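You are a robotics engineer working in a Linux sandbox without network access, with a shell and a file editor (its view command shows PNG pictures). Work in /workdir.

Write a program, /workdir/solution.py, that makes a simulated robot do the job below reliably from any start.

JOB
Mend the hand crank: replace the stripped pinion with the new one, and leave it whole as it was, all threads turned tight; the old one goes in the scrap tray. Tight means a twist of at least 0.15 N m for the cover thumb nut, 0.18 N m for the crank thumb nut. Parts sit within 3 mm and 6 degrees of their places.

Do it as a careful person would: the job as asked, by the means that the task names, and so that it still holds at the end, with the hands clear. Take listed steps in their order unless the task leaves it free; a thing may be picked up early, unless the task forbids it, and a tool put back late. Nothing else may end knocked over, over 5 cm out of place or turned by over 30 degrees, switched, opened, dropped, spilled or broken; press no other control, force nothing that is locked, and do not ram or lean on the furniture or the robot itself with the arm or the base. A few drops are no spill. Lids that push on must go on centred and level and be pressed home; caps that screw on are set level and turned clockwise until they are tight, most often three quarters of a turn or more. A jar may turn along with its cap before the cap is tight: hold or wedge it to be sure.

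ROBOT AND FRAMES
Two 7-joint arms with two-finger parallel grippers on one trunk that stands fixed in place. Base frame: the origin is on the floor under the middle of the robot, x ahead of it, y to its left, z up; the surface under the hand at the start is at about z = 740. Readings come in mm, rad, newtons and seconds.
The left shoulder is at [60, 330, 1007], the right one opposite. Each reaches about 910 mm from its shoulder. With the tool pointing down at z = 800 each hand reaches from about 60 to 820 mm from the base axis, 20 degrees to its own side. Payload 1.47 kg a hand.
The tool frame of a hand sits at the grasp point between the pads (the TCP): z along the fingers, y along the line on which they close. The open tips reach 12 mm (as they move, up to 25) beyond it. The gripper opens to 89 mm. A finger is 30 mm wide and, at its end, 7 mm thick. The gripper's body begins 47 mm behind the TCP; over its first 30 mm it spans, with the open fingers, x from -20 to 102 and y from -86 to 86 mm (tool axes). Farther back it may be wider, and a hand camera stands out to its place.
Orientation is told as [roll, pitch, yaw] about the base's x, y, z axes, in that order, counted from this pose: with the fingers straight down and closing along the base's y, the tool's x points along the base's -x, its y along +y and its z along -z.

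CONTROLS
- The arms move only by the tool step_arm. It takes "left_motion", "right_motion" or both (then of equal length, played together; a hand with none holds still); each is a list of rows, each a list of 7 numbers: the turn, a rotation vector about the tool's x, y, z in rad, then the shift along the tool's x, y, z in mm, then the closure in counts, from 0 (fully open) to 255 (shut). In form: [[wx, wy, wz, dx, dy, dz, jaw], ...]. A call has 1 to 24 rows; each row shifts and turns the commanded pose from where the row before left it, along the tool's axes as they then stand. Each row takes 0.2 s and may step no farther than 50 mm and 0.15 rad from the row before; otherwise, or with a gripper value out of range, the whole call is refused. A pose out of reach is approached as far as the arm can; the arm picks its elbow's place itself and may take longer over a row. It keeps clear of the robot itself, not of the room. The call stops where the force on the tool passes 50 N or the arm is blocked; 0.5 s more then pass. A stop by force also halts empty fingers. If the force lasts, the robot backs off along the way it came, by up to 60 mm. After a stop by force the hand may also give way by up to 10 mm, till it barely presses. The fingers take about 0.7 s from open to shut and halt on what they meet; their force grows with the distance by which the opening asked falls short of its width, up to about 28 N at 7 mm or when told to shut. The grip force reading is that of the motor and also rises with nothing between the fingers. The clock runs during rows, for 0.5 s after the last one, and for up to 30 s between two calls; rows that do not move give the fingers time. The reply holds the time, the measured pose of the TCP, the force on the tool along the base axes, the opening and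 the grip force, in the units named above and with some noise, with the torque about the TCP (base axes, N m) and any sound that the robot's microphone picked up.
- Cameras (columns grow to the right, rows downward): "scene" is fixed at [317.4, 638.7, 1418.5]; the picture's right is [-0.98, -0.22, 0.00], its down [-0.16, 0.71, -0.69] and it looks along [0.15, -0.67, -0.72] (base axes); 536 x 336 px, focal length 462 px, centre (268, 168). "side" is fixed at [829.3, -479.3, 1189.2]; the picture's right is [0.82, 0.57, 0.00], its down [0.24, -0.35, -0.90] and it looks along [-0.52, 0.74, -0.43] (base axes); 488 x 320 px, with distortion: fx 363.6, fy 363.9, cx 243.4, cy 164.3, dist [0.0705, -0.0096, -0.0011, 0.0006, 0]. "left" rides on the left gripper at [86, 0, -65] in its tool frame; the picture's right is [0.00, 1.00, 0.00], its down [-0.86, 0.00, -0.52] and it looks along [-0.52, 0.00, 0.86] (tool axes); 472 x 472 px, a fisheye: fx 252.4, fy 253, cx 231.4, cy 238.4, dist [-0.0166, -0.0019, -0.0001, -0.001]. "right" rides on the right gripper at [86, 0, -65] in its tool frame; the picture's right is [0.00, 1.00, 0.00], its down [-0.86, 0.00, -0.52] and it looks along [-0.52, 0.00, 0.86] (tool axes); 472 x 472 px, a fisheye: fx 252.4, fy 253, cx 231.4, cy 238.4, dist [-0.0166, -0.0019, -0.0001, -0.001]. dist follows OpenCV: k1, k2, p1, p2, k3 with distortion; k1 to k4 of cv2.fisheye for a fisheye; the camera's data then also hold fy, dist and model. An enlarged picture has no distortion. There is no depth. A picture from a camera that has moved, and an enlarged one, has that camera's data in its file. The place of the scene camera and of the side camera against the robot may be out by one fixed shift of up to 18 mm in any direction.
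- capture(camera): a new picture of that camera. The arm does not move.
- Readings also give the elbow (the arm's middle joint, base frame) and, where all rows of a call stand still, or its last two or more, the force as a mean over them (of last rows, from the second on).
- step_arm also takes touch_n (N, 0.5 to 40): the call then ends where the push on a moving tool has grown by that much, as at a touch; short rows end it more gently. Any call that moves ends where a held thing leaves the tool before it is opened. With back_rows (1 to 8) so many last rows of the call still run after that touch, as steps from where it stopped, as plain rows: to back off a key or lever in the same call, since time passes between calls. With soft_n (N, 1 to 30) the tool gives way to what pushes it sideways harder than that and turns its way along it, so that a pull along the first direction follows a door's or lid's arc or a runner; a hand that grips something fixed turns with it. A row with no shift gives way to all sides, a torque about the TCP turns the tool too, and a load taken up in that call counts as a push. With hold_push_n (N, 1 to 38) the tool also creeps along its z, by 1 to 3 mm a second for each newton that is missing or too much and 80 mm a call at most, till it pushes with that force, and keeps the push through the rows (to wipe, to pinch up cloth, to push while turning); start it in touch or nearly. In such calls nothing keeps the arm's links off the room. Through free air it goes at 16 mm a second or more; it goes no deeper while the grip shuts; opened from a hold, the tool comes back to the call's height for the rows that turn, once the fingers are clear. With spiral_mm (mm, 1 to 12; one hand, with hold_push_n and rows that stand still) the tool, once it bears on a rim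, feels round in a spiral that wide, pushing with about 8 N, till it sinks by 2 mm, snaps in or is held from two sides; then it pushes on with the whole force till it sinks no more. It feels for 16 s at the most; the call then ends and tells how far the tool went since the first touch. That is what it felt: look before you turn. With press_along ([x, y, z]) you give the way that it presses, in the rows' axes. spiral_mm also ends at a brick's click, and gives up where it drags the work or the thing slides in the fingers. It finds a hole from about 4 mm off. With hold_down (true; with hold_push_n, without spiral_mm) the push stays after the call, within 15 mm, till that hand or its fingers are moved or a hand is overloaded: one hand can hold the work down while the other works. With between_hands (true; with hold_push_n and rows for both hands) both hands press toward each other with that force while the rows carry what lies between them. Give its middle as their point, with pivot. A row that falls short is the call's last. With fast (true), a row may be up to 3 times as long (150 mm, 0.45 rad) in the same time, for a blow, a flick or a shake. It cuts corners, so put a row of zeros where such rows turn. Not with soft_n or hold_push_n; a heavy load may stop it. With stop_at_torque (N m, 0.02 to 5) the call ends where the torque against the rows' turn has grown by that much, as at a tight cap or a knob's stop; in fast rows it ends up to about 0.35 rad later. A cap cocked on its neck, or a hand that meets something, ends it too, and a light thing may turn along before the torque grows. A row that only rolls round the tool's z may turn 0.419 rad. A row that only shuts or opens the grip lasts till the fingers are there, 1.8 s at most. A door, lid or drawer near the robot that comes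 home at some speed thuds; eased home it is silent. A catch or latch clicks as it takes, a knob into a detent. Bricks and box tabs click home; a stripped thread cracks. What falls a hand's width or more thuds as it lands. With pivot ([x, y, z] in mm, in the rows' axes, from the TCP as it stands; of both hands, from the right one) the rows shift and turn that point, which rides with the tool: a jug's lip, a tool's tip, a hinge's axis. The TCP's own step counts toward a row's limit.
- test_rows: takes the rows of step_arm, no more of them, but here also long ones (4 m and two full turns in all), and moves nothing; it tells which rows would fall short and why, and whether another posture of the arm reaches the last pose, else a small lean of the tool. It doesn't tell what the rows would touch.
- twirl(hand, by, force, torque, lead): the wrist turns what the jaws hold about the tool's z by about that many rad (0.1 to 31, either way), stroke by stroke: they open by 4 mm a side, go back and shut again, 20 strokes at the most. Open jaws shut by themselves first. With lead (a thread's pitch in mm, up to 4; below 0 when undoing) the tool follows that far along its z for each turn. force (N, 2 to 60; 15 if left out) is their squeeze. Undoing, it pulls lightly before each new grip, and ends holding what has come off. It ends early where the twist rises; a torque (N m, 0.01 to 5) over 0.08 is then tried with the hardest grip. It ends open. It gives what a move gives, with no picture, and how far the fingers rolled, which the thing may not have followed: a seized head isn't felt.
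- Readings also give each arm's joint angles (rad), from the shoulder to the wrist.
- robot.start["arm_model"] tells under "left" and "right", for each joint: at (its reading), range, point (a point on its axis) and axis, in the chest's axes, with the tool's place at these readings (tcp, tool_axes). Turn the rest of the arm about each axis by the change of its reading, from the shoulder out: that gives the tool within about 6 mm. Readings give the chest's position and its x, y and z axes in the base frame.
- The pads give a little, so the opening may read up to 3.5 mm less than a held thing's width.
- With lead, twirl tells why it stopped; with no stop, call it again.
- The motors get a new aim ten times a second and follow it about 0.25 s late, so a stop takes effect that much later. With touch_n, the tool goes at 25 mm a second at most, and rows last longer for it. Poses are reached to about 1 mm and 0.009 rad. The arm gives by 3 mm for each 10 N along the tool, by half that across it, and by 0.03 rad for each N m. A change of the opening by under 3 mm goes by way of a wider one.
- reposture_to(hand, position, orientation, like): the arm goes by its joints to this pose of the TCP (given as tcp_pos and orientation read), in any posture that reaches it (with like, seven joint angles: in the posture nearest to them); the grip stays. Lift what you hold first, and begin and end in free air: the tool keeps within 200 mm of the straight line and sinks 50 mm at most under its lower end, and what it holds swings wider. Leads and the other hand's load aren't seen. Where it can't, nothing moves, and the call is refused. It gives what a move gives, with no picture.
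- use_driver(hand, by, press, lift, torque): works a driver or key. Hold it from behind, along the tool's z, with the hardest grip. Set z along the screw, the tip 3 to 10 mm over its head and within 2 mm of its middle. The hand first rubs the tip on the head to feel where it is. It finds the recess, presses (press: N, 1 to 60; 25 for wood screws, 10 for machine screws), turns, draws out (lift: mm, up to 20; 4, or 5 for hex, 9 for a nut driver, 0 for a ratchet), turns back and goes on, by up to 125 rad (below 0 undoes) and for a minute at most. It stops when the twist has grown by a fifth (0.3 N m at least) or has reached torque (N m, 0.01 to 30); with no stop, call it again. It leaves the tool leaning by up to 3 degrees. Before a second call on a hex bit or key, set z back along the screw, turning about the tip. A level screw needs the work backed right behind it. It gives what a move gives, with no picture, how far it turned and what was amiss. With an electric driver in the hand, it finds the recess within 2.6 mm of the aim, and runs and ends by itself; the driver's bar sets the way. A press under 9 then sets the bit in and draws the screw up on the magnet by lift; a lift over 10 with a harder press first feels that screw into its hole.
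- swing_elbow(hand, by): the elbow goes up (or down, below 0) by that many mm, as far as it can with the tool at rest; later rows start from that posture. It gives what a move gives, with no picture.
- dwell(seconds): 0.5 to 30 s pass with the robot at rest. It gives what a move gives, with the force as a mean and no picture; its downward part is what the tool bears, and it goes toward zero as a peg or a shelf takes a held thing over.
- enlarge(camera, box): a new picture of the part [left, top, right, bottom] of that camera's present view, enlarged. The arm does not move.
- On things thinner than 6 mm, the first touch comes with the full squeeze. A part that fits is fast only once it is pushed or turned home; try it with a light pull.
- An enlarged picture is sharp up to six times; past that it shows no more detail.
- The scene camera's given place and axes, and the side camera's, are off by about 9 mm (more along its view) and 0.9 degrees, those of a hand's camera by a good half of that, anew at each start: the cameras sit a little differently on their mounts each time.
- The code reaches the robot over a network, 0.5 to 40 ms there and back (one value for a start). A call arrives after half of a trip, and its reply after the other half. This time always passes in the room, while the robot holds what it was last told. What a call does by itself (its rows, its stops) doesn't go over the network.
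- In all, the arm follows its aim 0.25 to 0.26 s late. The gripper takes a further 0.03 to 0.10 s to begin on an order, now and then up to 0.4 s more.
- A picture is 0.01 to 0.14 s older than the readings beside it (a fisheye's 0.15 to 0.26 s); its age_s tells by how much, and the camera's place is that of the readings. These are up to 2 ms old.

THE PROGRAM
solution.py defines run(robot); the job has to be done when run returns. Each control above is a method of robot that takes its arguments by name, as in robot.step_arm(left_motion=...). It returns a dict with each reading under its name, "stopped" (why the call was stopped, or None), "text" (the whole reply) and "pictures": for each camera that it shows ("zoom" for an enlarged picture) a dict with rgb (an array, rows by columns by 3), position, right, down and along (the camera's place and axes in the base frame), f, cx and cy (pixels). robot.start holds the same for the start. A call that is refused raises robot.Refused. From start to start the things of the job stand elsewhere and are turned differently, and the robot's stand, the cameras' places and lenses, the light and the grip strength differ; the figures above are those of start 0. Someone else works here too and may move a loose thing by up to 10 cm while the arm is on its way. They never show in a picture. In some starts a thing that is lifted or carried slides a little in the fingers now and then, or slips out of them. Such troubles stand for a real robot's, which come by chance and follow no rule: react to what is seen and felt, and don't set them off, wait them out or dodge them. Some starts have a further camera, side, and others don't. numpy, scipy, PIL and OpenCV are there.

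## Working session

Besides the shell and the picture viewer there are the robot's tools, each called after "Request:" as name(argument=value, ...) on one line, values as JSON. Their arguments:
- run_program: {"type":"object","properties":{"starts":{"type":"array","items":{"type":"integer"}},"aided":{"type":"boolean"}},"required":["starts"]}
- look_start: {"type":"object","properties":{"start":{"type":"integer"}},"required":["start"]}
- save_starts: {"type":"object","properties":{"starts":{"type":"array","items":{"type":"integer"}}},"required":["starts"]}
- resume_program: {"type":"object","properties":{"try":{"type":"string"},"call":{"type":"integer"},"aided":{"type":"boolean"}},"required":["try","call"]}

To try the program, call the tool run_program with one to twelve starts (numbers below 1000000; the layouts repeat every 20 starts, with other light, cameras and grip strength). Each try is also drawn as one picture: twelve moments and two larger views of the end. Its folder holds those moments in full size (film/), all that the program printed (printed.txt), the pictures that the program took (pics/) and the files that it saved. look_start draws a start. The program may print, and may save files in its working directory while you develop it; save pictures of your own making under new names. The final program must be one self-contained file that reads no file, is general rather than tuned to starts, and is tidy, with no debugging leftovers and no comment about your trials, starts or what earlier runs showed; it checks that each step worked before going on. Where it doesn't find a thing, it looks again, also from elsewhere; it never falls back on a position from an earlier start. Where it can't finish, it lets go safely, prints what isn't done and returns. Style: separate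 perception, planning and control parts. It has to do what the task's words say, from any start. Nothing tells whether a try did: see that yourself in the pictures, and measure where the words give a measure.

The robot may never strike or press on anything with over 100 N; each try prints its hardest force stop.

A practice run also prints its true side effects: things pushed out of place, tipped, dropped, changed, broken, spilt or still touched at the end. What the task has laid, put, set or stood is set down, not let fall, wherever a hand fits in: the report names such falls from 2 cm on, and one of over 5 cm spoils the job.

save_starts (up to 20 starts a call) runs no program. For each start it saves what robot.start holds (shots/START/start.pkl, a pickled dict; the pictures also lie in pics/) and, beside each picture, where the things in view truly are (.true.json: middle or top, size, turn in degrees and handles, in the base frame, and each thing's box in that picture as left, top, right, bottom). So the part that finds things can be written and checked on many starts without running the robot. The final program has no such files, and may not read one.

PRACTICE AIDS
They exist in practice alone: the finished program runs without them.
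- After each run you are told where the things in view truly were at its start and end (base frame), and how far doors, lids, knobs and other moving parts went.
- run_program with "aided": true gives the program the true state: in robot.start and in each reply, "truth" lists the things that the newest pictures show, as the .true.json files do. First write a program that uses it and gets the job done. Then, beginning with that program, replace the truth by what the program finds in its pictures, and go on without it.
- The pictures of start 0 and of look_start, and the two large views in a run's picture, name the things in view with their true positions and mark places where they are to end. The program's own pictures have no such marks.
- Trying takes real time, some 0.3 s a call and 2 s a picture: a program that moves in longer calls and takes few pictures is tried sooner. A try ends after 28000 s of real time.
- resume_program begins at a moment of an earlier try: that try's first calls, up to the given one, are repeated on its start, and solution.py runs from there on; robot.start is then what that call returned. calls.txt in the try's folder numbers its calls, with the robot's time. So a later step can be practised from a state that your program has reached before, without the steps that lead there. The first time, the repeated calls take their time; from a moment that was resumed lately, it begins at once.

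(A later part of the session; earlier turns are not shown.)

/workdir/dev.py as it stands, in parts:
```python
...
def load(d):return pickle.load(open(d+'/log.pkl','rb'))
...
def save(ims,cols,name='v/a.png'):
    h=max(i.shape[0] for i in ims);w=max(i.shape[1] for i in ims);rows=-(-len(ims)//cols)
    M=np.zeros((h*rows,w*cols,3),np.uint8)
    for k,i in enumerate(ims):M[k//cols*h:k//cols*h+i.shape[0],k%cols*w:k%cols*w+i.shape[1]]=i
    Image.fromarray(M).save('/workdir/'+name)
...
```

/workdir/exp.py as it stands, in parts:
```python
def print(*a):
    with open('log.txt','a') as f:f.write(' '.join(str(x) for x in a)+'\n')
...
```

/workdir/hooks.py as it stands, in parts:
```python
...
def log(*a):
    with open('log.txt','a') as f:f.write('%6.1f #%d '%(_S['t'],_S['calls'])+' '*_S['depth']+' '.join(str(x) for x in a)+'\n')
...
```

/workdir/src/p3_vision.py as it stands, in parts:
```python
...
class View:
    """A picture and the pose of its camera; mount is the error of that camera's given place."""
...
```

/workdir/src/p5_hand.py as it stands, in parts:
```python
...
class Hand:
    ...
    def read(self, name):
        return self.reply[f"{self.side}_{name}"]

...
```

```bash
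cd /workdir && sed -n '/===== 7 /,$p' runs/017_start5/log.txt | cut -c1-200 | sed 's/  */ /g' | grep -v "search" | head -70; echo; tail -8 runs/017_start13/log.txt | cut -c1-250| sed 's/  */ /g'; echo; tail -12 runs/017_start3/log.txt | cut -c1-330| sed 's/  */ /g'; grep -h "twirl" runs/017_start1/log.txt | cut -c1-330| sed 's/  */ /g'
```

```text
 429.5 #263 ===== 7 putting on the new pinion cpu 20
 429.5 #263 > fit new pinion
 429.5 #263 > take new pinion
 429.5 #263 > reach_for new pinion -2.12
 429.5 #263 > find new pinion
 429.5 #263 < grasp left new pinion 35.60 -2.12 = (417.5 -73.3 780.6 | 0.0 0.0 -120.0)
 430.6 #264 . l rows3 [465.2, 5.1, 838.1] [0.002, 0.002, 1.047] F [0.3, 0.3, -0.1] Tz 0.01 w 32.5 j [ 0.76 0.33 -0.09 -1.45] 
 430.6 #264 > spot PINION (420.0 -69.0 750.1 | 0.0 0.0 0.0) 10 0.20
 431.6 #266 < refine v33 (420.5 -68.5 750.1 | 0.0 0.0 -5.7) [0 1 5] = [(420.6 -68.2 750.1 | 0.0 0.0 -5.8) 0.17]
 431.6 #266 > strays new pinion
 431.6 #266 > survey 
 435.4 #267 . l rows15 [440.7, -26.8, 1006.1] [0.002, 0.0, -3.138] F [0.5, 0.5, 0.0] Tz -0.05 w 32.5 j [ 0.96 0.16 -0.23 0.73] 
 438.7 #270 . l rows9 [439.0, 310.7, 1003.6] [0.005, 0.0, -3.142] F [0.6, -0.5, 0.3] Tz 0.02 w 32.5 j [ 0.75 -0.4 -0.61 0.26] 
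 439.7 #272 < survey = [v34 v35]
 439.7 #272 < strays = [(420.3 -69.0 750.1 | 0.0 0.0 0.0)]
 439.7 #272 < grasp left new pinion 35.60 -0.00 = (425.0 -69.0 780.6 | 0.0 0.0 0.0)
 443.0 #273 . l rows11 [338.4, -71.4, 838.5] [0.0, 0.0, -3.14] F [-0.3, 0.3, -0.5] Tz 0.03 w 32.5 j [ 1.13 0.24 -0.17 0.92] 
 443.0 #273 > spot PINION (420.3 -69.0 750.1 | 0.0 0.0 0.0) 12.80 3.14
 444.0 #275 < refine v36 (420.8 -69.0 750.1 | 0.0 0.0 -5.7) [0 1 5] = [(420.7 -69.2 750.1 | 0.0 0.0 -5.9) 0.31]
 444.0 #275 < spot = (420.7 -69.2 750.1 | 0.0 0.0 -5.9)
 444.0 #275 < grasp left new pinion 34.60 -2.12 = (417.8 -73.2 780.6 | 0.0 0.0 -125.9)
 445.4 #276 . l rows1 [338.3, -70.7, 838.6] [0.002, 0.0, -3.142] F [-0.9, 0.6, -0.6] Tz 0.02 w 34.9 j [ 1.13 0.24 -0.17 0.92] 
 449.2 #277 . l rows16 [416.0, -72.1, 806.4] [0.002, 0.0, 0.942] F [-0.3, 0.6, -0.3] Tz -0.02 w 34.9 j [ 0.74 0.44 0.12 -1.3 ] 
 450.4 #278 . l rows3 {'touch_n': 4.0} [417.4, -72.9, 789.4] [0.002, 0.0, 0.944] F [-0.7, -0.1, 0.7] Tz 0.01 w 34.9 j [ 0.74 0.48 0.12 -1.3 ] 
 451.5 #279 . l rows3 {'touch_n': 4.0} [417.4, -73.4, 780.2] [0.002, 0.0, 0.946] F [-0.2, 0.4, 0.6] Tz 0.04 w 34.9 j [ 0.74 0.49 0.12 -1.29] 
 451.5 #279 > spot PINION (420.7 -69.2 750.1 | 0.0 0.0 -5.9) 3 0.06
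 452.5 #281 < refine v37 (421.2 -68.2 750.1 | 0.0 0.0 -5.9) [0 1 5] = [(421.6 -68.7 750.1 | 0.0 0.0 -7.5) 0.32]
 452.5 #281 < spot = (421.6 -68.7 750.1 | 0.0 0.0 -7.5)
 452.5 #281 < reach_for = (420.7 -69.2 750.1 | 0.0 0.0 -5.9)
 453.6 #282 . l rows1 [417.1, -73.7, 780.1] [0.002, 0.0, 0.944] F [-0.8, -0.5, 0.1] Tz -0.02 w 24.0 j [ 0.74 0.49 0.12 -1.29] 
 453.6 #282 > spot PINION (420.7 -69.2 750.1 | 0.0 0.0 -5.9) 3 0.15
 454.6 #284 < refine v38 (420.7 -68.2 750.1 | 0.0 0.0 -5.9) [0 1 5] = [(420.9 -68.8 750.1 | 0.0 0.0 -7.0) 0.35]
 454.6 #284 < spot = (420.9 -68.8 750.1 | 0.0 0.0 -7.0)
 454.6 #284 > lift new pinion (420.7 -69.2 750.1 | 0.0 0.0 -5.9)
 455.7 #285 . l rows2 {'touch_n': 15} [416.5, -74.0, 790.7] [0.002, 0.0, 0.944] F [-0.7, 0.7, 0.2] Tz -0.01 w 24.0 j [ 0.73 0.47 0.12 -1.29] 
 455.7 #285 > slide_on -2.13 16
 455.7 #285 > measure_crank -2.13
 456.8 #286 . l rows3 [417.2, -72.4, 882.6] [0.003, 0.0, 0.944] F [0.1, 0.7, -0.4] Tz 0.0 w 24.0 j [ 0.71 0.32 0.15 -1.31] 
 458.9 #287 . l rows8 [574.7, 200.3, 888.2] [-0.002, 0.002, 1.007] F [0.6, -0.1, -0.8] Tz 0.0 w 24.0 j [ 0.28 0.28 -0.04 -1.9 ] 
 459.9 #289 < refine v39 (540.5 149.9 750.1 | 0.0 0.0 -122.2) [0 1 5] = [(541.5 149.4 750.1 | 0.0 0.0 -122.2) 0.64]
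 459.9 #289 < refine v39 (540.5 150.9 750.1 | 0.0 0.0 -122.2) [0 1 5] = [(540.1 150.3 750.1 | 0.0 0.0 -122.1) 0.60]
 465.6 #290 . l rows24 [525.0, 135.1, 882.8] [0.004, 0.004, -1.927] F [-0.5, 0.2, -0.2] Tz 0.0 w 24.0 j [ 0.74 0.22 -0.35 1.55] 
 467.4 #291 . l rows6 [514.4, 116.1, 880.8] [0.004, 0.002, -1.087] F [-0.2, 0.4, -0.7] Tz 0.0 w 24.0 j [ 0.89 0.23 -0.47 2.4 ] 
 468.2 #292 . l rows1 [514.3, 116.5, 859.6] [0.004, 0.002, -1.089] F [-0.3, 0.2, -0.6] Tz 0.0 w 24.0 j [ 0.88 0.26 -0.46 2.39] 
 468.2 #292 > check_hold 
 469.2 #294 < refine v40 (516.9 111.1 830.0 | 0.1 0.1 -122.4) [0 1 2 4 = [(513.0 118.9 838.0 | 0.2 0.0 -122.2) 0.71]
 469.2 #294 < check_hold = [(2.9 0.1 -22.0 | 0.0 -0.2 120.2) 0.71]
 471.1 #295 . l rows4 {'touch_n': 4.0} [513.5, 114.7, 828.1] [0.004, 0.002, -1.089] F [0.6, 0.7, -0.7] Tz 0.02 w 24.0 j [ 0.87 0.32 -0.44 2.36] 
 472.1 #296 . l rows2 {'touch_n': 4.0} [512.8, 114.0, 826.5] [0.004, 0.0, -1.089] F [0.4, 0.0, -0.8] Tz 0.04 w 24.0 j [ 0.87 0.33 -0.44 2.36] 
 473.0 #297 . l rows2 {'touch_n': 4.0} [513.1, 113.8, 825.4] [0.004, 0.0, -1.089] F [-0.3, -0.4, -0.2] Tz 0.0 w 24.0 j [ 0.87 0.33 -0.44 2.36] 
 476.7 #298 . l rows22 {'touch_n': 5.0} [512.4, 114.7, 812.9] [0.005, 0.0, -1.089] F [-1.1, 0.0, 0.7] Tz 0.03 w 24.0 j [ 0.86 0.35 -0.43 2.35] STOP stopped in row 16 (left hand): the force on the 
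 478.2 #299 . l rows5 {'touch_n': 15} [513.2, 114.7, 832.7] [0.004, 0.0, -1.089] F [-1.0, -0.2, -0.9] Tz 0.01 w 24.0 j [ 0.87 0.31 -0.44 2.37] 
 478.2 #299 > measure_crank -2.13
 479.1 #300 . l rows2 [511.4, 115.9, 881.6] [0.004, 0.002, -1.089] F [0.2, 0.2, -0.7] Tz 0.01 w 24.0 j [ 0.88 0.22 -0.46 2.41] 
 484.5 #301 . l rows24 [562.4, 186.8, 889.5] [0.003, 0.002, 1.846] F [0.4, -0.1, 0.9] Tz 0.0 w 24.0 j [ 0.37 0.26 -0.1 -1.04] 
 486.2 #302 . l rows6 [574.4, 203.5, 890.8] [0.004, 0.004, 1.014] F [-0.1, 0.0, 0.0] Tz 0.01 w 24.0 j [ 0.3 0.28 -0.06 -1.9 ] 
 487.2 #304 < refine v41 (541.5 149.4 750.1 | 0.0 0.0 -122.2) [0 1 5] = [(541.3 149.6 750.1 | 0.0 0.0 -122.3) 0.72]
 487.2 #304 < refine v41 (540.5 150.4 750.1 | 0.0 0.0 -122.2) [0 1 5] = [(541.3 149.6 750.1 | 0.0 0.0 -122.3) 0.72]
 492.9 #305 . l rows24 [525.7, 133.4, 884.6] [0.005, -0.007, -1.918] F [0.4, -0.2, 0.1] Tz -0.03 w 24.0 j [ 0.76 0.22 -0.38 1.54] 
 494.6 #306 . l rows6 [513.0, 114.7, 882.4] [0.002, -0.005, -1.084] F [0.0, 0.0, -1.1] Tz 0.02 w 24.0 j [ 0.86 0.22 -0.44 2.41] 
 495.3 #307 . l rows1 [512.8, 115.6, 861.0] [0.002, -0.005, -1.086] F [0.8, 0.0, 0.4] Tz -0.03 w 24.0 j [ 0.85 0.25 -0.43 2.4 ] 
 495.3 #307 > check_hold 
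 496.3 #309 < refine v42 (515.2 110.3 830.7 | 0.2 -0.1 -122.3) [0 1 2 4 = [(511.2 118.0 838.8 | 0.4 -0.2 -122.0) 0.72]
 496.3 #309 < check_hold = [(2.9 0.2 -21.7 | 0.1 -0.2 120.3) 0.72]
 498.2 #310 . l rows4 {'touch_n': 4.0} [512.8, 115.0, 828.5] [0.002, -0.005, -1.086] F [-0.3, 0.6, -1.4] Tz 0.02 w 24.0 j [ 0.84 0.32 -0.41 2.37] 
 499.1 #311 . l rows2 {'touch_n': 4.0} [513.9, 114.3, 827.5] [0.002, -0.005, -1.086] F [-0.1, 0.7, 0.2] Tz -0.02 w 24.0 j [ 0.84 0.32 -0.41 2.37] 
 500.0 #312 . l rows2 {'touch_n': 4.0} [512.8, 115.0, 824.8] [0.002, -0.005, -1.086] F [-0.7, 0.7, 0.5] Tz 0.01 w 24.0 j [ 0.84 0.32 -0.41 2.36] 
 502.3 #313 . l rows22 {'touch_n': 5.0} [512.6, 114.4, 820.0] [0.002, -0.005, -1.086] F [0.1, 1.1, 0.6] Tz 0.0 w 24.0 j [ 0.83 0.33 -0.4 2.36] STOP stopped in row 9 (left hand): the force on the 
 503.6 #314 . l rows4 {'touch_n': 15} [513.1, 113.4, 831.8] [0.002, -0.005, -1.086] F [0.2, -0.3, -0.8] Tz 0.03 w 24.0 j [ 0.84 0.31 -0.41 2.37] 
 503.6 #314 > measure_crank -2.13

 421.7 #249 . l rows1 [436.6, -30.4, 853.3] [0.0, 0.0, 2.028] F [0.2, -1.2, -0.2] Tz 0.02 w 23.6 j [ 2.8 -0.86 -1.79 0.26] 
 423.2 #250 . l rows3 [395.8, -107.1, 897.4] [0.0, 0.007, 2.224] F [0.3, 0.2, -0.3] Tz 0.01 w 23.6 j [ 3.04 -0.81 -1.82 0.53] 
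 424.2 #252 > set_down (445.8 -177.3 754.3 | 0.0 0.0 -167.1)
 425.7 #253 . l rows15 [407.9, -121.6, 880.8] [-0.005, 0.012, 1.789] F [0.3, -0.4, 0.2] Tz 0.01 w 23.6 j [ 3.06 -1.25 -1.54 0.24] left hand out of reach, approached as far as the arm can: row 4 (row 4: joint 1 at its end (1 is at the shoulder); 
 426.4 #254 . l rows12 [409.9, -122.0, 879.4] [-0.003, 0.012, 1.754] F [0.3, 0.3, 0.1] Tz -0.02 w 23.6 j [ 3.06 -1.23 -1.56 0.19] left hand out of reach, approached as far as the arm can: row 1 (row 1: joint 1 at its end (1 is at the shoulder); 
 426.4 #254 !! set_down Failure the arm can't get to where it is needed
 426.4 #254 !! scrap Failure the arm can't get to where it is needed
 426.4 #254 END cpu 21

 533.5 #327 < check_hold = [(-1.8 -0.6 -26.3 | -0.2 0.0 79.2) 0.29]
 534.5 #328 . l rows1 {'touch_n': 4.0} [463.9, 268.8, 830.8] [-0.005, 0.004, -0.253] F [-0.4, 0.5, -1.9] Tz -0.03 w 19.9 j [-0. 0.03 0.16 3.04] 
 535.6 #329 . l rows3 {'touch_n': 4.0} [464.4, 267.6, 826.3] [-0.004, 0.004, -0.253] F [-1.0, 1.9, -0.2] Tz 0.0 w 19.9 j [-0. 0.04 0.16 3.04] 
 536.3 #330 . l rows1 {'touch_n': 4.0} [464.4, 267.7, 824.6] [-0.004, 0.005, -0.253] F [-1.1, 1.7, -0.7] Tz 0.01 w 19.9 j [-0. 0.04 0.16 3.05] 
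 538.4 #331 . l rows21 {'touch_n': 5.0} [464.0, 267.6, 820.4] [-0.004, 0.004, -0.255] F [1.0, 0.7, 0.3] Tz -0.03 w 19.9 j [-0. 0.05 0.15 3.05] STOP stopped in row 8 (left hand): the force on the tool changed by as much as was asked; the commanded pose now lies on the row's line, as far along as the tool got 
 539.7 #332 . l rows4 {'touch_n': 15} [463.5, 267.9, 832.1] [-0.004, 0.004, -0.255] F [0.1, 0.2, -0.2] Tz 0.0 w 19.9 j [-0. 0.02 0.15 3.04] 
 539.7 #332 > measure_crank -2.00
 540.7 #333 . l rows2 [464.5, 266.8, 881.5] [-0.005, 0.004, -0.253] F [0.7, 0.2, -0.8] Tz -0.01 w 15.6 j [-0. -0.08 0.15 3.02] 
 540.7 #333 !! measure_crank Lost a part slipped out of the fingers
 540.7 #333 !! slide_on Lost a part slipped out of the fingers
 540.7 #333 !! fit Lost a part slipped out of the fingers
 540.7 #333 END cpu 24
 160.2 #74 . l twirl {'by': -31, 'lead': -1.25, 'force': 25} [343.9, 103.0, 867.5] [-0.004, 0.002, 3.012] F [0.2, 0.3, -0.3] Tz 0.0 w 40.5 j [ 0.05 -0.25 0.63 0.39] STOP it turns too hard, or the strokes slip, at about 0.36 N m 
 230.3 #75 . l twirl {'by': -31, 'lead': -1.25, 'force': 25} [343.8, 103.2, 868.8] [-0.007, -0.01, 1.871] F [-0.6, -0.3, 0.4] Tz 0.0 w 39.7 j [ 0.28 -0.22 0.4 -0.67] 
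 274.5 #76 . l twirl {'by': -31, 'lead': -1.25, 'force': 25} [342.7, 103.1, 870.0] [-0.012, 0.004, -2.964] F [-0.5, 0.0, -0.1] Tz 0.03 w 39.9 j [ 0.09 -0.25 0.59 0.72] STOP it turns too hard, or the strokes slip, at about 0.39 N m 
 327.1 #77 . l twirl {'by': -31, 'lead': -1.25, 'force': 25} [343.6, 103.1, 876.8] [0.002, 0.007, -0.342] F [-0.3, 0.2, -0.6] Tz -0.02 w 26.2 j [-0.51 -0.53 1.15 3. ] STOP it has come off its thread and is still held 
 467.8 #151 . l twirl {'by': -31, 'lead': -1.0, 'force': 25} [396.5, 69.8, 842.2] [0.003, -0.002, -1.183] F [0.4, 0.2, -0.1] Tz -0.03 w 24.8 j [0.43 0.05 0.23 2.63] STOP it has come off its thread and is still held 
 570.6 #202 . l twirl {'by': -31, 'lead': -1.0, 'force': 25} [317.8, 48.0, 842.4] [-0.001, -0.003, -0.475] F [-0.2, -0.4, -0.5] Tz 0.01 w 24.7 j [-0.58 -0.48 1.41 3. ] STOP it has come off its thread and is still held 
```

```bash
cd /workdir && cat > lg.sh <<'E'
#!/bin/bash
# lg.sh run step [width]
sed -n "/===== $2 /,/===== $(($2+1)) /p" runs/$1/log.txt | sed 's/  */ /g; s/the force on the tool changed by as much.*/touch/; s/stopped in //; s/(left hand)//' | cut -c1-${3:-190}
E
chmod +x lg.sh; ./lg.sh 017_start1 1 | sed -n '14,36p'; for s in 2 3 5 9 13 19; do grep -h twirl runs/017_start$s/log.txt | awk '{print $1,$2,$12,$13,$14, $NF}' | tr '\n' ';'; echo; done; python3 - <<'E'
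import pickle,glob
for s in (1,2,3,4,5,9,13,19):
    f=open(f'/workdir/runs/017_start{s}/log.txt').read().split('\n')
    print(s,[ (round(float(f[i].split()[0])-float(f[i-1].split()[0]))) for i in range(len(f)) if 'twirl' in f[i]])
E
cat >> dev.py <<'E'

def views(run):
    out={}
    with open('/workdir/runs/%s/views.pkl'%run,'rb') as f:
        while True:
            try:d=pickle.load(f)
            except EOFError:break
            d['picture']['rgb']=cv2.imdecode(d['picture']['rgb'],1)
            v=View(d['picture'],d['mount'],d['hand'],d['opening']);v.d=d;v.run=run;v.tag='/'.join(x.split(':')[0] for x in d['stack']);v.step=d['step'];out[d['id']]=v
    return out
def lab(im,t):
    im=np.ascontiguousarray(im).copy();cv2.putText(im,t,(3,14),0,.45,(255,255,0));return im
def PP(p):
    return '(%.2f %.2f %.2f | %.1f %.1f %.1f)'%(*p[:3,3],*np.degrees(Rotation.from_matrix(p[:3,:3]).as_euler('xyz')))
E
cat > sv.py <<'E'
import sys
exec(open('/workdir/dev.py').read())
V=views(sys.argv[1]);ids=eval(sys.argv[2]);sc=float(sys.argv[4]) if len(sys.argv)>4 else .67
save([lab(cv2.resize(V[i].picture['rgb'],None,fx=sc,fy=sc,interpolation=cv2.INTER_AREA),'%d s%d %s'%(i,V[i].step,V[i].tag.split('/')[-1])) for i in ids if i in V],int(sys.argv[3]))
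E
python3 sv.py 017_start5 "range(11,41)" 6
```

```text
 55.2 #39 . l rows2 {'touch_n': 4.0} [344.3, 103.0, 856.1] [0.0, -0.002, -0.248] F [0.4, 0.0, -0.4] Tz -0.02 w 38.3 j [ 0.72 -0.18 -0.05 -2.7 ] 
 55.2 #39 > spot CRANK_NUT (344.1 103.2 825.4 | 0.0 0.0 -73.9) 3 0.06
 56.2 #41 < search v12 (344.1 103.2 825.4 | 0.0 0.0 -73.9) 3 [-0.] = [(345.1 103.2 825.4 | 0.0 0.0 -73.9) 0.71]
 56.2 #41 < refine v12 (345.1 103.2 825.4 | 0.0 0.0 -73.9) [0 1] = [(345.4 102.9 825.4 | 0.0 0.0 -73.9) 0.72]
 56.2 #41 < spot = (345.4 102.9 825.4 | 0.0 0.0 -73.9)
 56.2 #41 < reach_for = (344.1 103.2 825.4 | 0.0 0.0 -73.9)
 56.2 #41 > spin CRANK_NUT 38 5.20 -0.11
 57.3 #42 . l rows1 [344.2, 102.7, 856.3] [0.0, -0.002, -0.246] F [-0.5, -1.0, -0.3] Tz 0.01 w 26.8 j [ 0.72 -0.18 -0.05 -2.7 ] 
 60.4 #43 . l rows13 {'fast': True} [344.2, 102.6, 857.5] [0.0, -0.005, -1.211] F [-2.8, -4.6, -0.5] Tz -0.01 w 26.8 j [ 0.16 -0.21 0.52 2.49] 
 61.8 #44 . l rows1 [344.2, 102.6, 857.5] [0.0, -0.003, -1.211] F [-0.4, 0.1, -0.3] Tz 0.02 w 33.3 j [ 0.16 -0.21 0.52 2.49] 
 64.9 #45 . l rows13 {'fast': False} [344.6, 104.2, 857.3] [-0.002, 0.0, -0.141] F [-0.2, -0.1, 0.4] Tz -0.01 w 33.3 j [ 0.68 -0.18 -0.01 -2.61] 
 66.0 #46 . l rows1 [344.3, 102.7, 857.5] [-0.002, -0.002, -0.133] F [-0.3, -3.0, 0.6] Tz -0.04 w 26.4 j [ 0.68 -0.18 -0.01 -2.6 ] 
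 69.1 #47 . l rows13 {'fast': True} [344.3, 102.6, 858.7] [-0.002, -0.002, -1.215] F [0.1, -3.7, -1.8] Tz 0.0 w 26.4 j [ 0.12 -0.21 0.55 2.47] 
 70.5 #48 . l rows1 [344.3, 102.6, 858.7] [-0.002, -0.002, -1.211] F [-0.4, -0.3, -0.4] Tz 0.0 w 33.4 j [ 0.12 -0.21 0.55 2.48] 
 73.6 #49 . l rows13 {'fast': False} [345.0, 103.2, 858.7] [0.002, -0.003, -0.134] F [0.2, -0.6, 0.4] Tz -0.03 w 33.4 j [ 0.66 -0.18 0.01 -2.6 ] 
 74.5 #50 . l rows1 [345.1, 102.7, 858.8] [0.002, -0.003, -0.134] F [-1.1, -2.7, -0.1] Tz 0.0 w 26.6 j [ 0.66 -0.18 0.01 -2.6 ] 
 77.6 #51 . l rows13 {'fast': True} [344.4, 102.1, 859.9] [0.0, -0.002, -1.213] F [0.1, -2.6, -2.6] Tz -0.04 w 26.6 j [ 0.11 -0.22 0.57 2.47] 
 79.0 #52 . l rows1 [344.4, 102.1, 859.9] [0.0, -0.002, -1.211] F [0.2, -0.4, -0.1] Tz -0.01 w 34.0 j [ 0.11 -0.22 0.57 2.48] 
 82.1 #53 . l rows13 {'fast': False} [343.5, 103.5, 860.7] [-0.004, 0.0, -0.14] F [-0.2, -0.5, -0.3] Tz -0.04 w 34.0 j [ 0.67 -0.19 0. -2.61] 
 83.0 #54 . l rows1 [343.5, 103.0, 860.8] [-0.003, -0.002, -0.131] F [-0.6, -2.8, -0.3] Tz -0.03 w 27.1 j [ 0.67 -0.19 0.01 -2.6 ] 
 86.1 #55 . l rows13 {'fast': True} [344.1, 103.5, 861.9] [-0.002, 0.0, -1.213] F [0.3, -0.7, 0.1] Tz 0.05 w 27.1 j [ 0.1 -0.22 0.58 2.46] 
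 87.0 #56 . l rows1 [344.0, 103.6, 861.8] [-0.002, 0.0, -1.213] F [0.2, -0.3, 0.3] Tz 0.0 w 33.5 j [ 0.1 -0.22 0.58 2.46] 
 90.2 #57 . l rows13 {'fast': False} [344.6, 103.4, 862.2] [0.004, -0.001, -0.138] F [-0.3, 0.0, 0.9] Tz 0.02 w 33.5 j [ 0.66 -0.19 0.02 -2.6 ] 
128.2 #74 [497.7, 216.1, 872.3] held;256.0 #149 [516.0, 156.2, 843.5] held;372.8 #201 [441.4, 190.1, 844.2] held;
128.4 #75 [490.7, 310.8, 872.2] held;254.9 #151 [508.4, 252.4, 844.7] held;372.3 #203 [432.8, 287.6, 840.7] held;
126.5 #74 [540.8, 149.6, 872.3] held;254.5 #149 [550.5, 89.6, 843.5] held;359.9 #201 [482.3, 133.0, 843.1] held;
173.9 #76 [489.3, 313.9, 872.3] held;304.3 #152 [501.3, 253.7, 842.4] held;408.2 #204 [431.9, 295.0, 842.7] held;
130.4 #74 [414.6, 17.0, 870.9] held;261.1 #148 [471.3, -6.3, 843.3] held;365.8 #199 [398.2, -42.7, 842.2] held;
144.7 #75 [560.8, -7.0, 870.9] held;276.0 #151 [597.7, -55.2, 841.3] held;381.7 #203 [516.4, -49.4, 842.6] held;
1 [40, 70, 44, 53, 35, 22]
2 [8, 22, 35]
3 [8, 23, 35]
4 [9, 24, 23]
5 [8, 22, 21]
9 [52, 22, 22]
13 [8, 22, 22]
19 [22, 22, 22]
```

View /workdir/v/a.png

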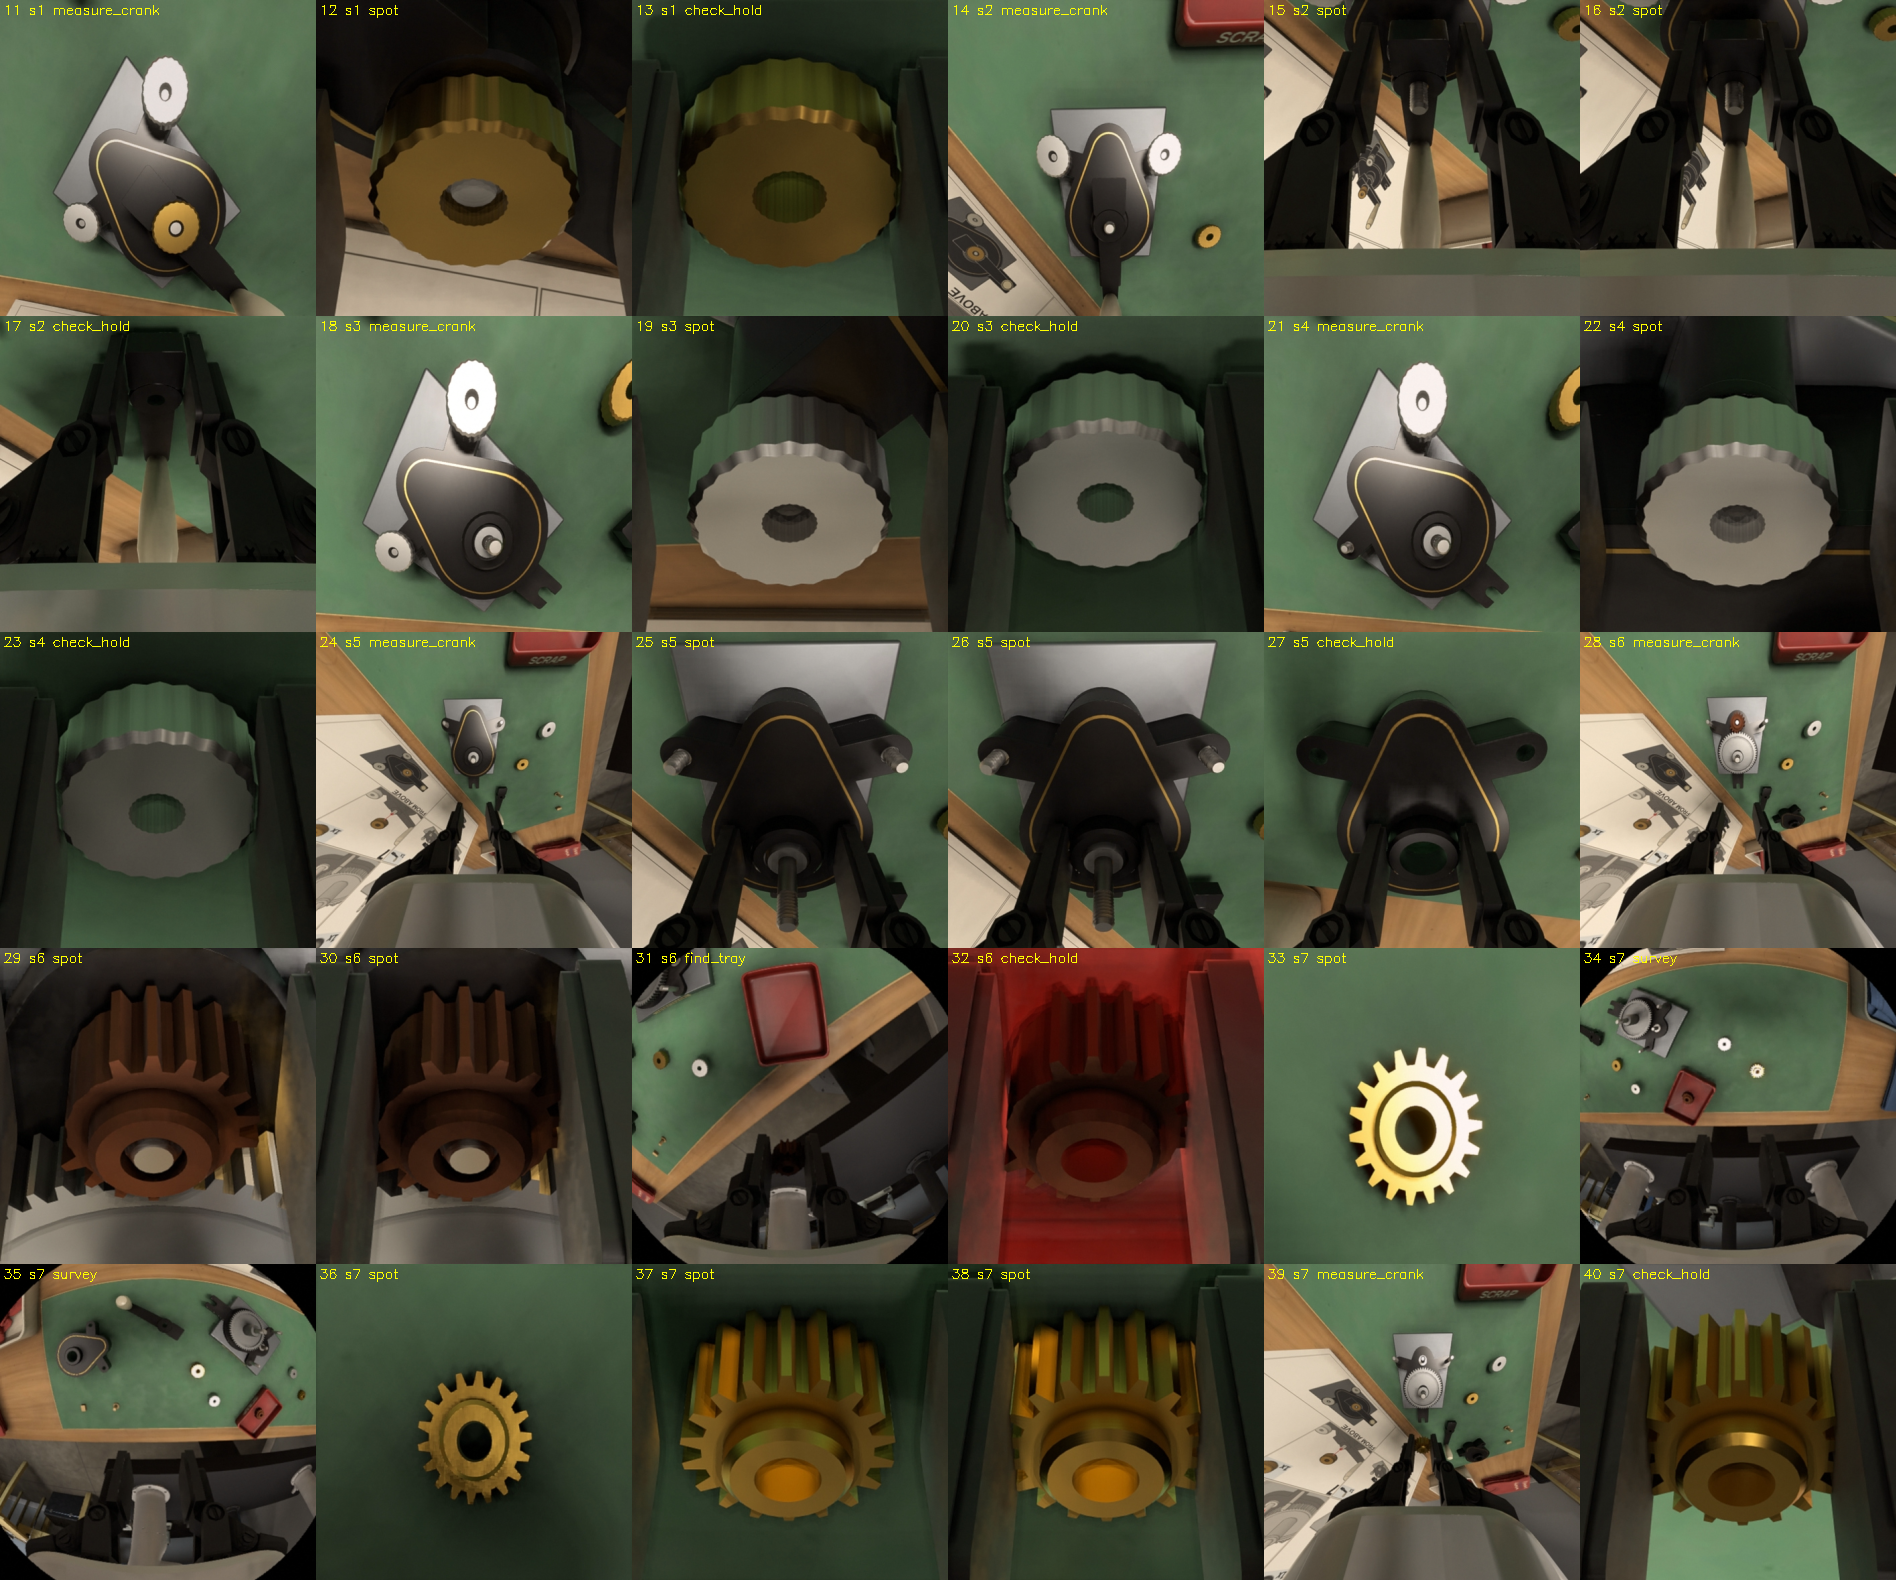

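```bash
cd /workdir && ls && wc -l src/* && cat src/p1* src/p2*
```

```text
arm.py
base.py
build.sh
cal.pkl
cfg.json
collect1.py
collect2.py
dev.py
exp.py
hooks.py
lg.sh
mont.py
pics
prog.py
runs
shots
show.sh
solution.py
src
start0
sum.py
sv.py
t1.py
t2.py
t3.py
t4.py
t5.py
t6.py
v
   63 src/p1_head.py
  149 src/p2_model.py
  294 src/p3_vision.py
  156 src/p4_plan.py
  175 src/p5_hand.py
  397 src/p6_work.py
 1234 total
"""Mend the hand crank: take it apart, swap the pinion and put it together again.

Lengths are in mm and angles in rad. A pose is a 4 x 4 matrix in the base frame.
"""
from dataclasses import dataclass
from functools import partial

import cv2
import numpy as np
from scipy.optimize import least_squares
from scipy.spatial import cKDTree
from scipy.spatial.transform import Rotation


class Failure(Exception):
    """A step could not be done."""


# ================================================================ geometry

def wrap(angle, period=2 * np.pi):
    return (angle + period / 2) % period - period / 2


def heading(angle):
    return np.array([np.cos(angle), np.sin(angle), 0.0])


def frame(position, axes=np.eye(3)):
    pose = np.eye(4)
    pose[:3, :3], pose[:3, 3] = axes, position
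    return pose


def upright(position, yaw=0.0):
    return frame(position, Rotation.from_euler("z", yaw).as_matrix())


def twist(motion):
    """The pose made of a shift (first three numbers) and a rotation vector."""
    return frame(motion[:3], Rotation.from_rotvec(motion[3:]).as_matrix())


def apply(pose, points):
    return np.asarray(points, float) @ pose[:3, :3].T + pose[:3, 3]


def yaw_of(pose):
    return np.arctan2(pose[1, 0], pose[0, 0])


def tilt_of(pose):
    return np.arccos(np.clip(pose[2, 2], -1, 1))


def at_height(point, z):
    return np.array([point[0], point[1], z], float)


def distance(a, b):
    """The distance between two points, seen from above."""
    return float(np.hypot(a[0] - b[0], a[1] - b[1]))


# ================================================================ the things

OPENINGS = (0, 18.5, 26, 36.9, 54, 88.7)


def closure(opening):
    return float(np.interp(opening, OPENINGS, (255, 200, 180, 150, 100, 0)))


def tip_reach(opening):
    """How far the fingertips reach beyond the TCP."""
    return float(np.interp(opening, OPENINGS, (24.3, 25.4, 25.1, 24.5, 22.2, 12.5)))


@dataclass
class Edges:
    """Points along a thing's edges. Those with a wall are seen only from the side that it faces."""
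    points: np.ndarray
    tangents: np.ndarray
    walls: np.ndarray
    lines: np.ndarray
    weights: np.ndarray

    def __add__(self, other):
        return Edges(*(np.concatenate(pair) for pair in zip(vars(self).values(), vars(other).values())))

    def where(self, test):
        keep = test(*self.points.T)
        return Edges(*(field[keep] for field in vars(self).values()))

    def moved(self, pose):
        axes = pose[:3, :3].T
        return Edges(apply(pose, self.points), self.tangents @ axes, self.walls @ axes, self.lines, self.weights)

    def facing(self, pose, eye):
        sight = apply(np.linalg.inv(pose), eye) - self.points
        sight /= np.linalg.norm(sight, axis=1, keepdims=True)
        return ~self.walls.any(axis=1) | ((self.walls * sight).sum(axis=1) > 0.1)


def outline(corners, z, spacing=3.0, wall=0, line=False, weight=1.0):
    """Edges along a closed, anticlockwise polygon; wall is 1 or -1 if it is seen only from outside or inside."""
    corners = np.vstack([corners, corners[:1]])
    lengths = np.r_[0, np.cumsum(np.linalg.norm(np.diff(corners, axis=0), axis=1))]
    count = max(int(lengths[-1] / spacing), 12)
    places = (np.arange(count) + 0.5) * lengths[-1] / count

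    def at(s):
        return np.column_stack([np.interp(s, lengths, c) for c in corners.T] + [np.full(count, float(z))])

    tangents = at(places + 0.01) - at(places - 0.01)
    tangents /= np.linalg.norm(tangents, axis=1, keepdims=True)
    return Edges(at(places), tangents, wall * np.cross(tangents, [0, 0, 1]), np.full(count, line),
                 np.full(count, weight))


def ring(radius, x=0.0, y=0.0):
    angles = np.linspace(0, 2 * np.pi, 180, endpoint=False)
    return np.column_stack([x + radius * np.cos(angles), y + radius * np.sin(angles)])


def box(x0, x1, y0, y1):
    return np.array([[x0, y0], [x1, y0], [x1, y1], [x0, y1]], float)


def hull(*rings):
    return cv2.convexHull(np.vstack(rings).astype(np.float32))[:, 0].astype(float)


def circle(radius, z, spacing=1.5, **kind):
    return outline(ring(radius), z, spacing, **kind)


def gear(tip, root, teeth):
    """The outline of a gear with a tooth along x."""
    shares = np.array([-0.3, -0.14, 0.14, 0.3])
    angles = (np.arange(teeth)[:, None] + shares).ravel() * 2 * np.pi / teeth
    radii = np.tile([root, tip, tip, root], teeth)
    return np.column_stack([radii * np.cos(angles), radii * np.sin(angles)])


def bulk(*slabs):
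    """Points round the tops of some slabs, each an outline and a height: what the hand keeps clear of."""
    return np.vstack([outline(corners, z, 5.0).points for corners, z in slabs])


@dataclass
class Shape:
    """A kind of part. Its origin is at the foot of its bore, and x points from the axle to the pinion."""
    edges: Edges
    bulk: np.ndarray
    width: float  # between the fingers
    grip: np.ndarray  # the hand's pose when it holds the part
    period: float  # the turn after which it fits again, 0 if it is round
    entry: float  # how far over its seat it begins to slide on
    lead: float = 0.0  # of its thread
    thread: float = 0.0  # the least turn from tight to free
    torque: float = 0.0

    @property
    def radius(self):
        return np.hypot(*self.bulk[:, :2].T).max()

    @property
    def height(self):
        return self.bulk[:, 2].max()


STUDS = (upright([46.1, 41, 0]), upright([46.1, -41, 0]))
COVER_OUTLINE = hull(ring(41.7), ring(18.7, 48))

CRANK_NUT = Shape(circle(12.7, 14) + circle(4.1, 14, 1.0), bulk((ring(13.5), 14)),
                  width=27.1, grip=upright([0, 0, 31]), period=0, entry=12, lead=1.25, thread=41, torque=0.28)
COVER_NUT = Shape(circle(11.6, 14) + circle(3.2, 14, 1.0), bulk((ring(12.5), 14)),
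                  width=24.7, grip=upright([0, 0, 31.5]), period=0, entry=10, lead=1.0, thread=35, torque=0.25)
PINION = Shape(outline(gear(12, 9.6, 18), 12, 1.0) + circle(6.2, 16, 1.0) + circle(3.5, 16, 1.0),
               bulk((ring(12), 16)), width=23.6, grip=upright([5, 0, 30.5]), period=np.pi / 9, entry=16)
COVER = Shape(outline(hull(ring(36.4), ring(13.4, 48)), 24, 2.0, line=True, weight=2.0)
              + outline(COVER_OUTLINE, 24, 2.0).where(lambda x, y, z: (x < 25) | (x > 52)),
              bulk((COVER_OUTLINE, 24), (ring(17), 34), (ring(9, 46, 41), 23), (ring(9, 46, -41), 23)),
              width=34.0, grip=upright([0, 0, 51.5]), period=2 * np.pi, entry=17)
CRANK_ARM = Shape(outline(box(-80, 32, -13, 13), 16, 2.0).where(lambda x, y, z: x > 8) + circle(4.4, 16, 1.0)
                  + circle(9, 58).moved(upright([-72, 0, 0])),
                  bulk((box(-82, 32, -13, 13), 16), (ring(10, -72), 63)),
                  width=26.0, grip=upright([12, 0, 27.5]), period=2 * np.pi, entry=28)

PLATE_EDGES = outline(box(-44, 85, -50, 50), 16, 3.0).where(lambda x, y, z: (x > -43) | (abs(y) > 25))
AXLE_EDGES = circle(3.2, 88, 0.7)
STUD_EDGES = circle(2.4, 57, 0.7).moved(STUDS[0]) + circle(2.4, 57, 0.7).moved(STUDS[1])
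BODY_EDGES = PLATE_EDGES + AXLE_EDGES + STUD_EDGES
BODY_BULK = bulk((box(-44, 85, -50, 50), 16), (box(-83, -44, -15, 15), 24), (ring(38), 36), (ring(10), 60),
                 (ring(4), 88), (ring(3, 48), 42), *((ring(5, *stud[:2, 3]), 57) for stud in STUDS))
TRAY_SIZE = np.array([110.0, 80.0, 22.0])
TRAY_FLOOR = 4.0


@dataclass(eq=False)
class Part:
    """A part, its seat in the body's frame, and its pose where it lies loose."""
    name: str
    shape: Shape
    seat: np.ndarray
    loose: np.ndarray = None
    held: bool = False

    @property
    def seated(self):
        return self.loose is None and not self.held
```

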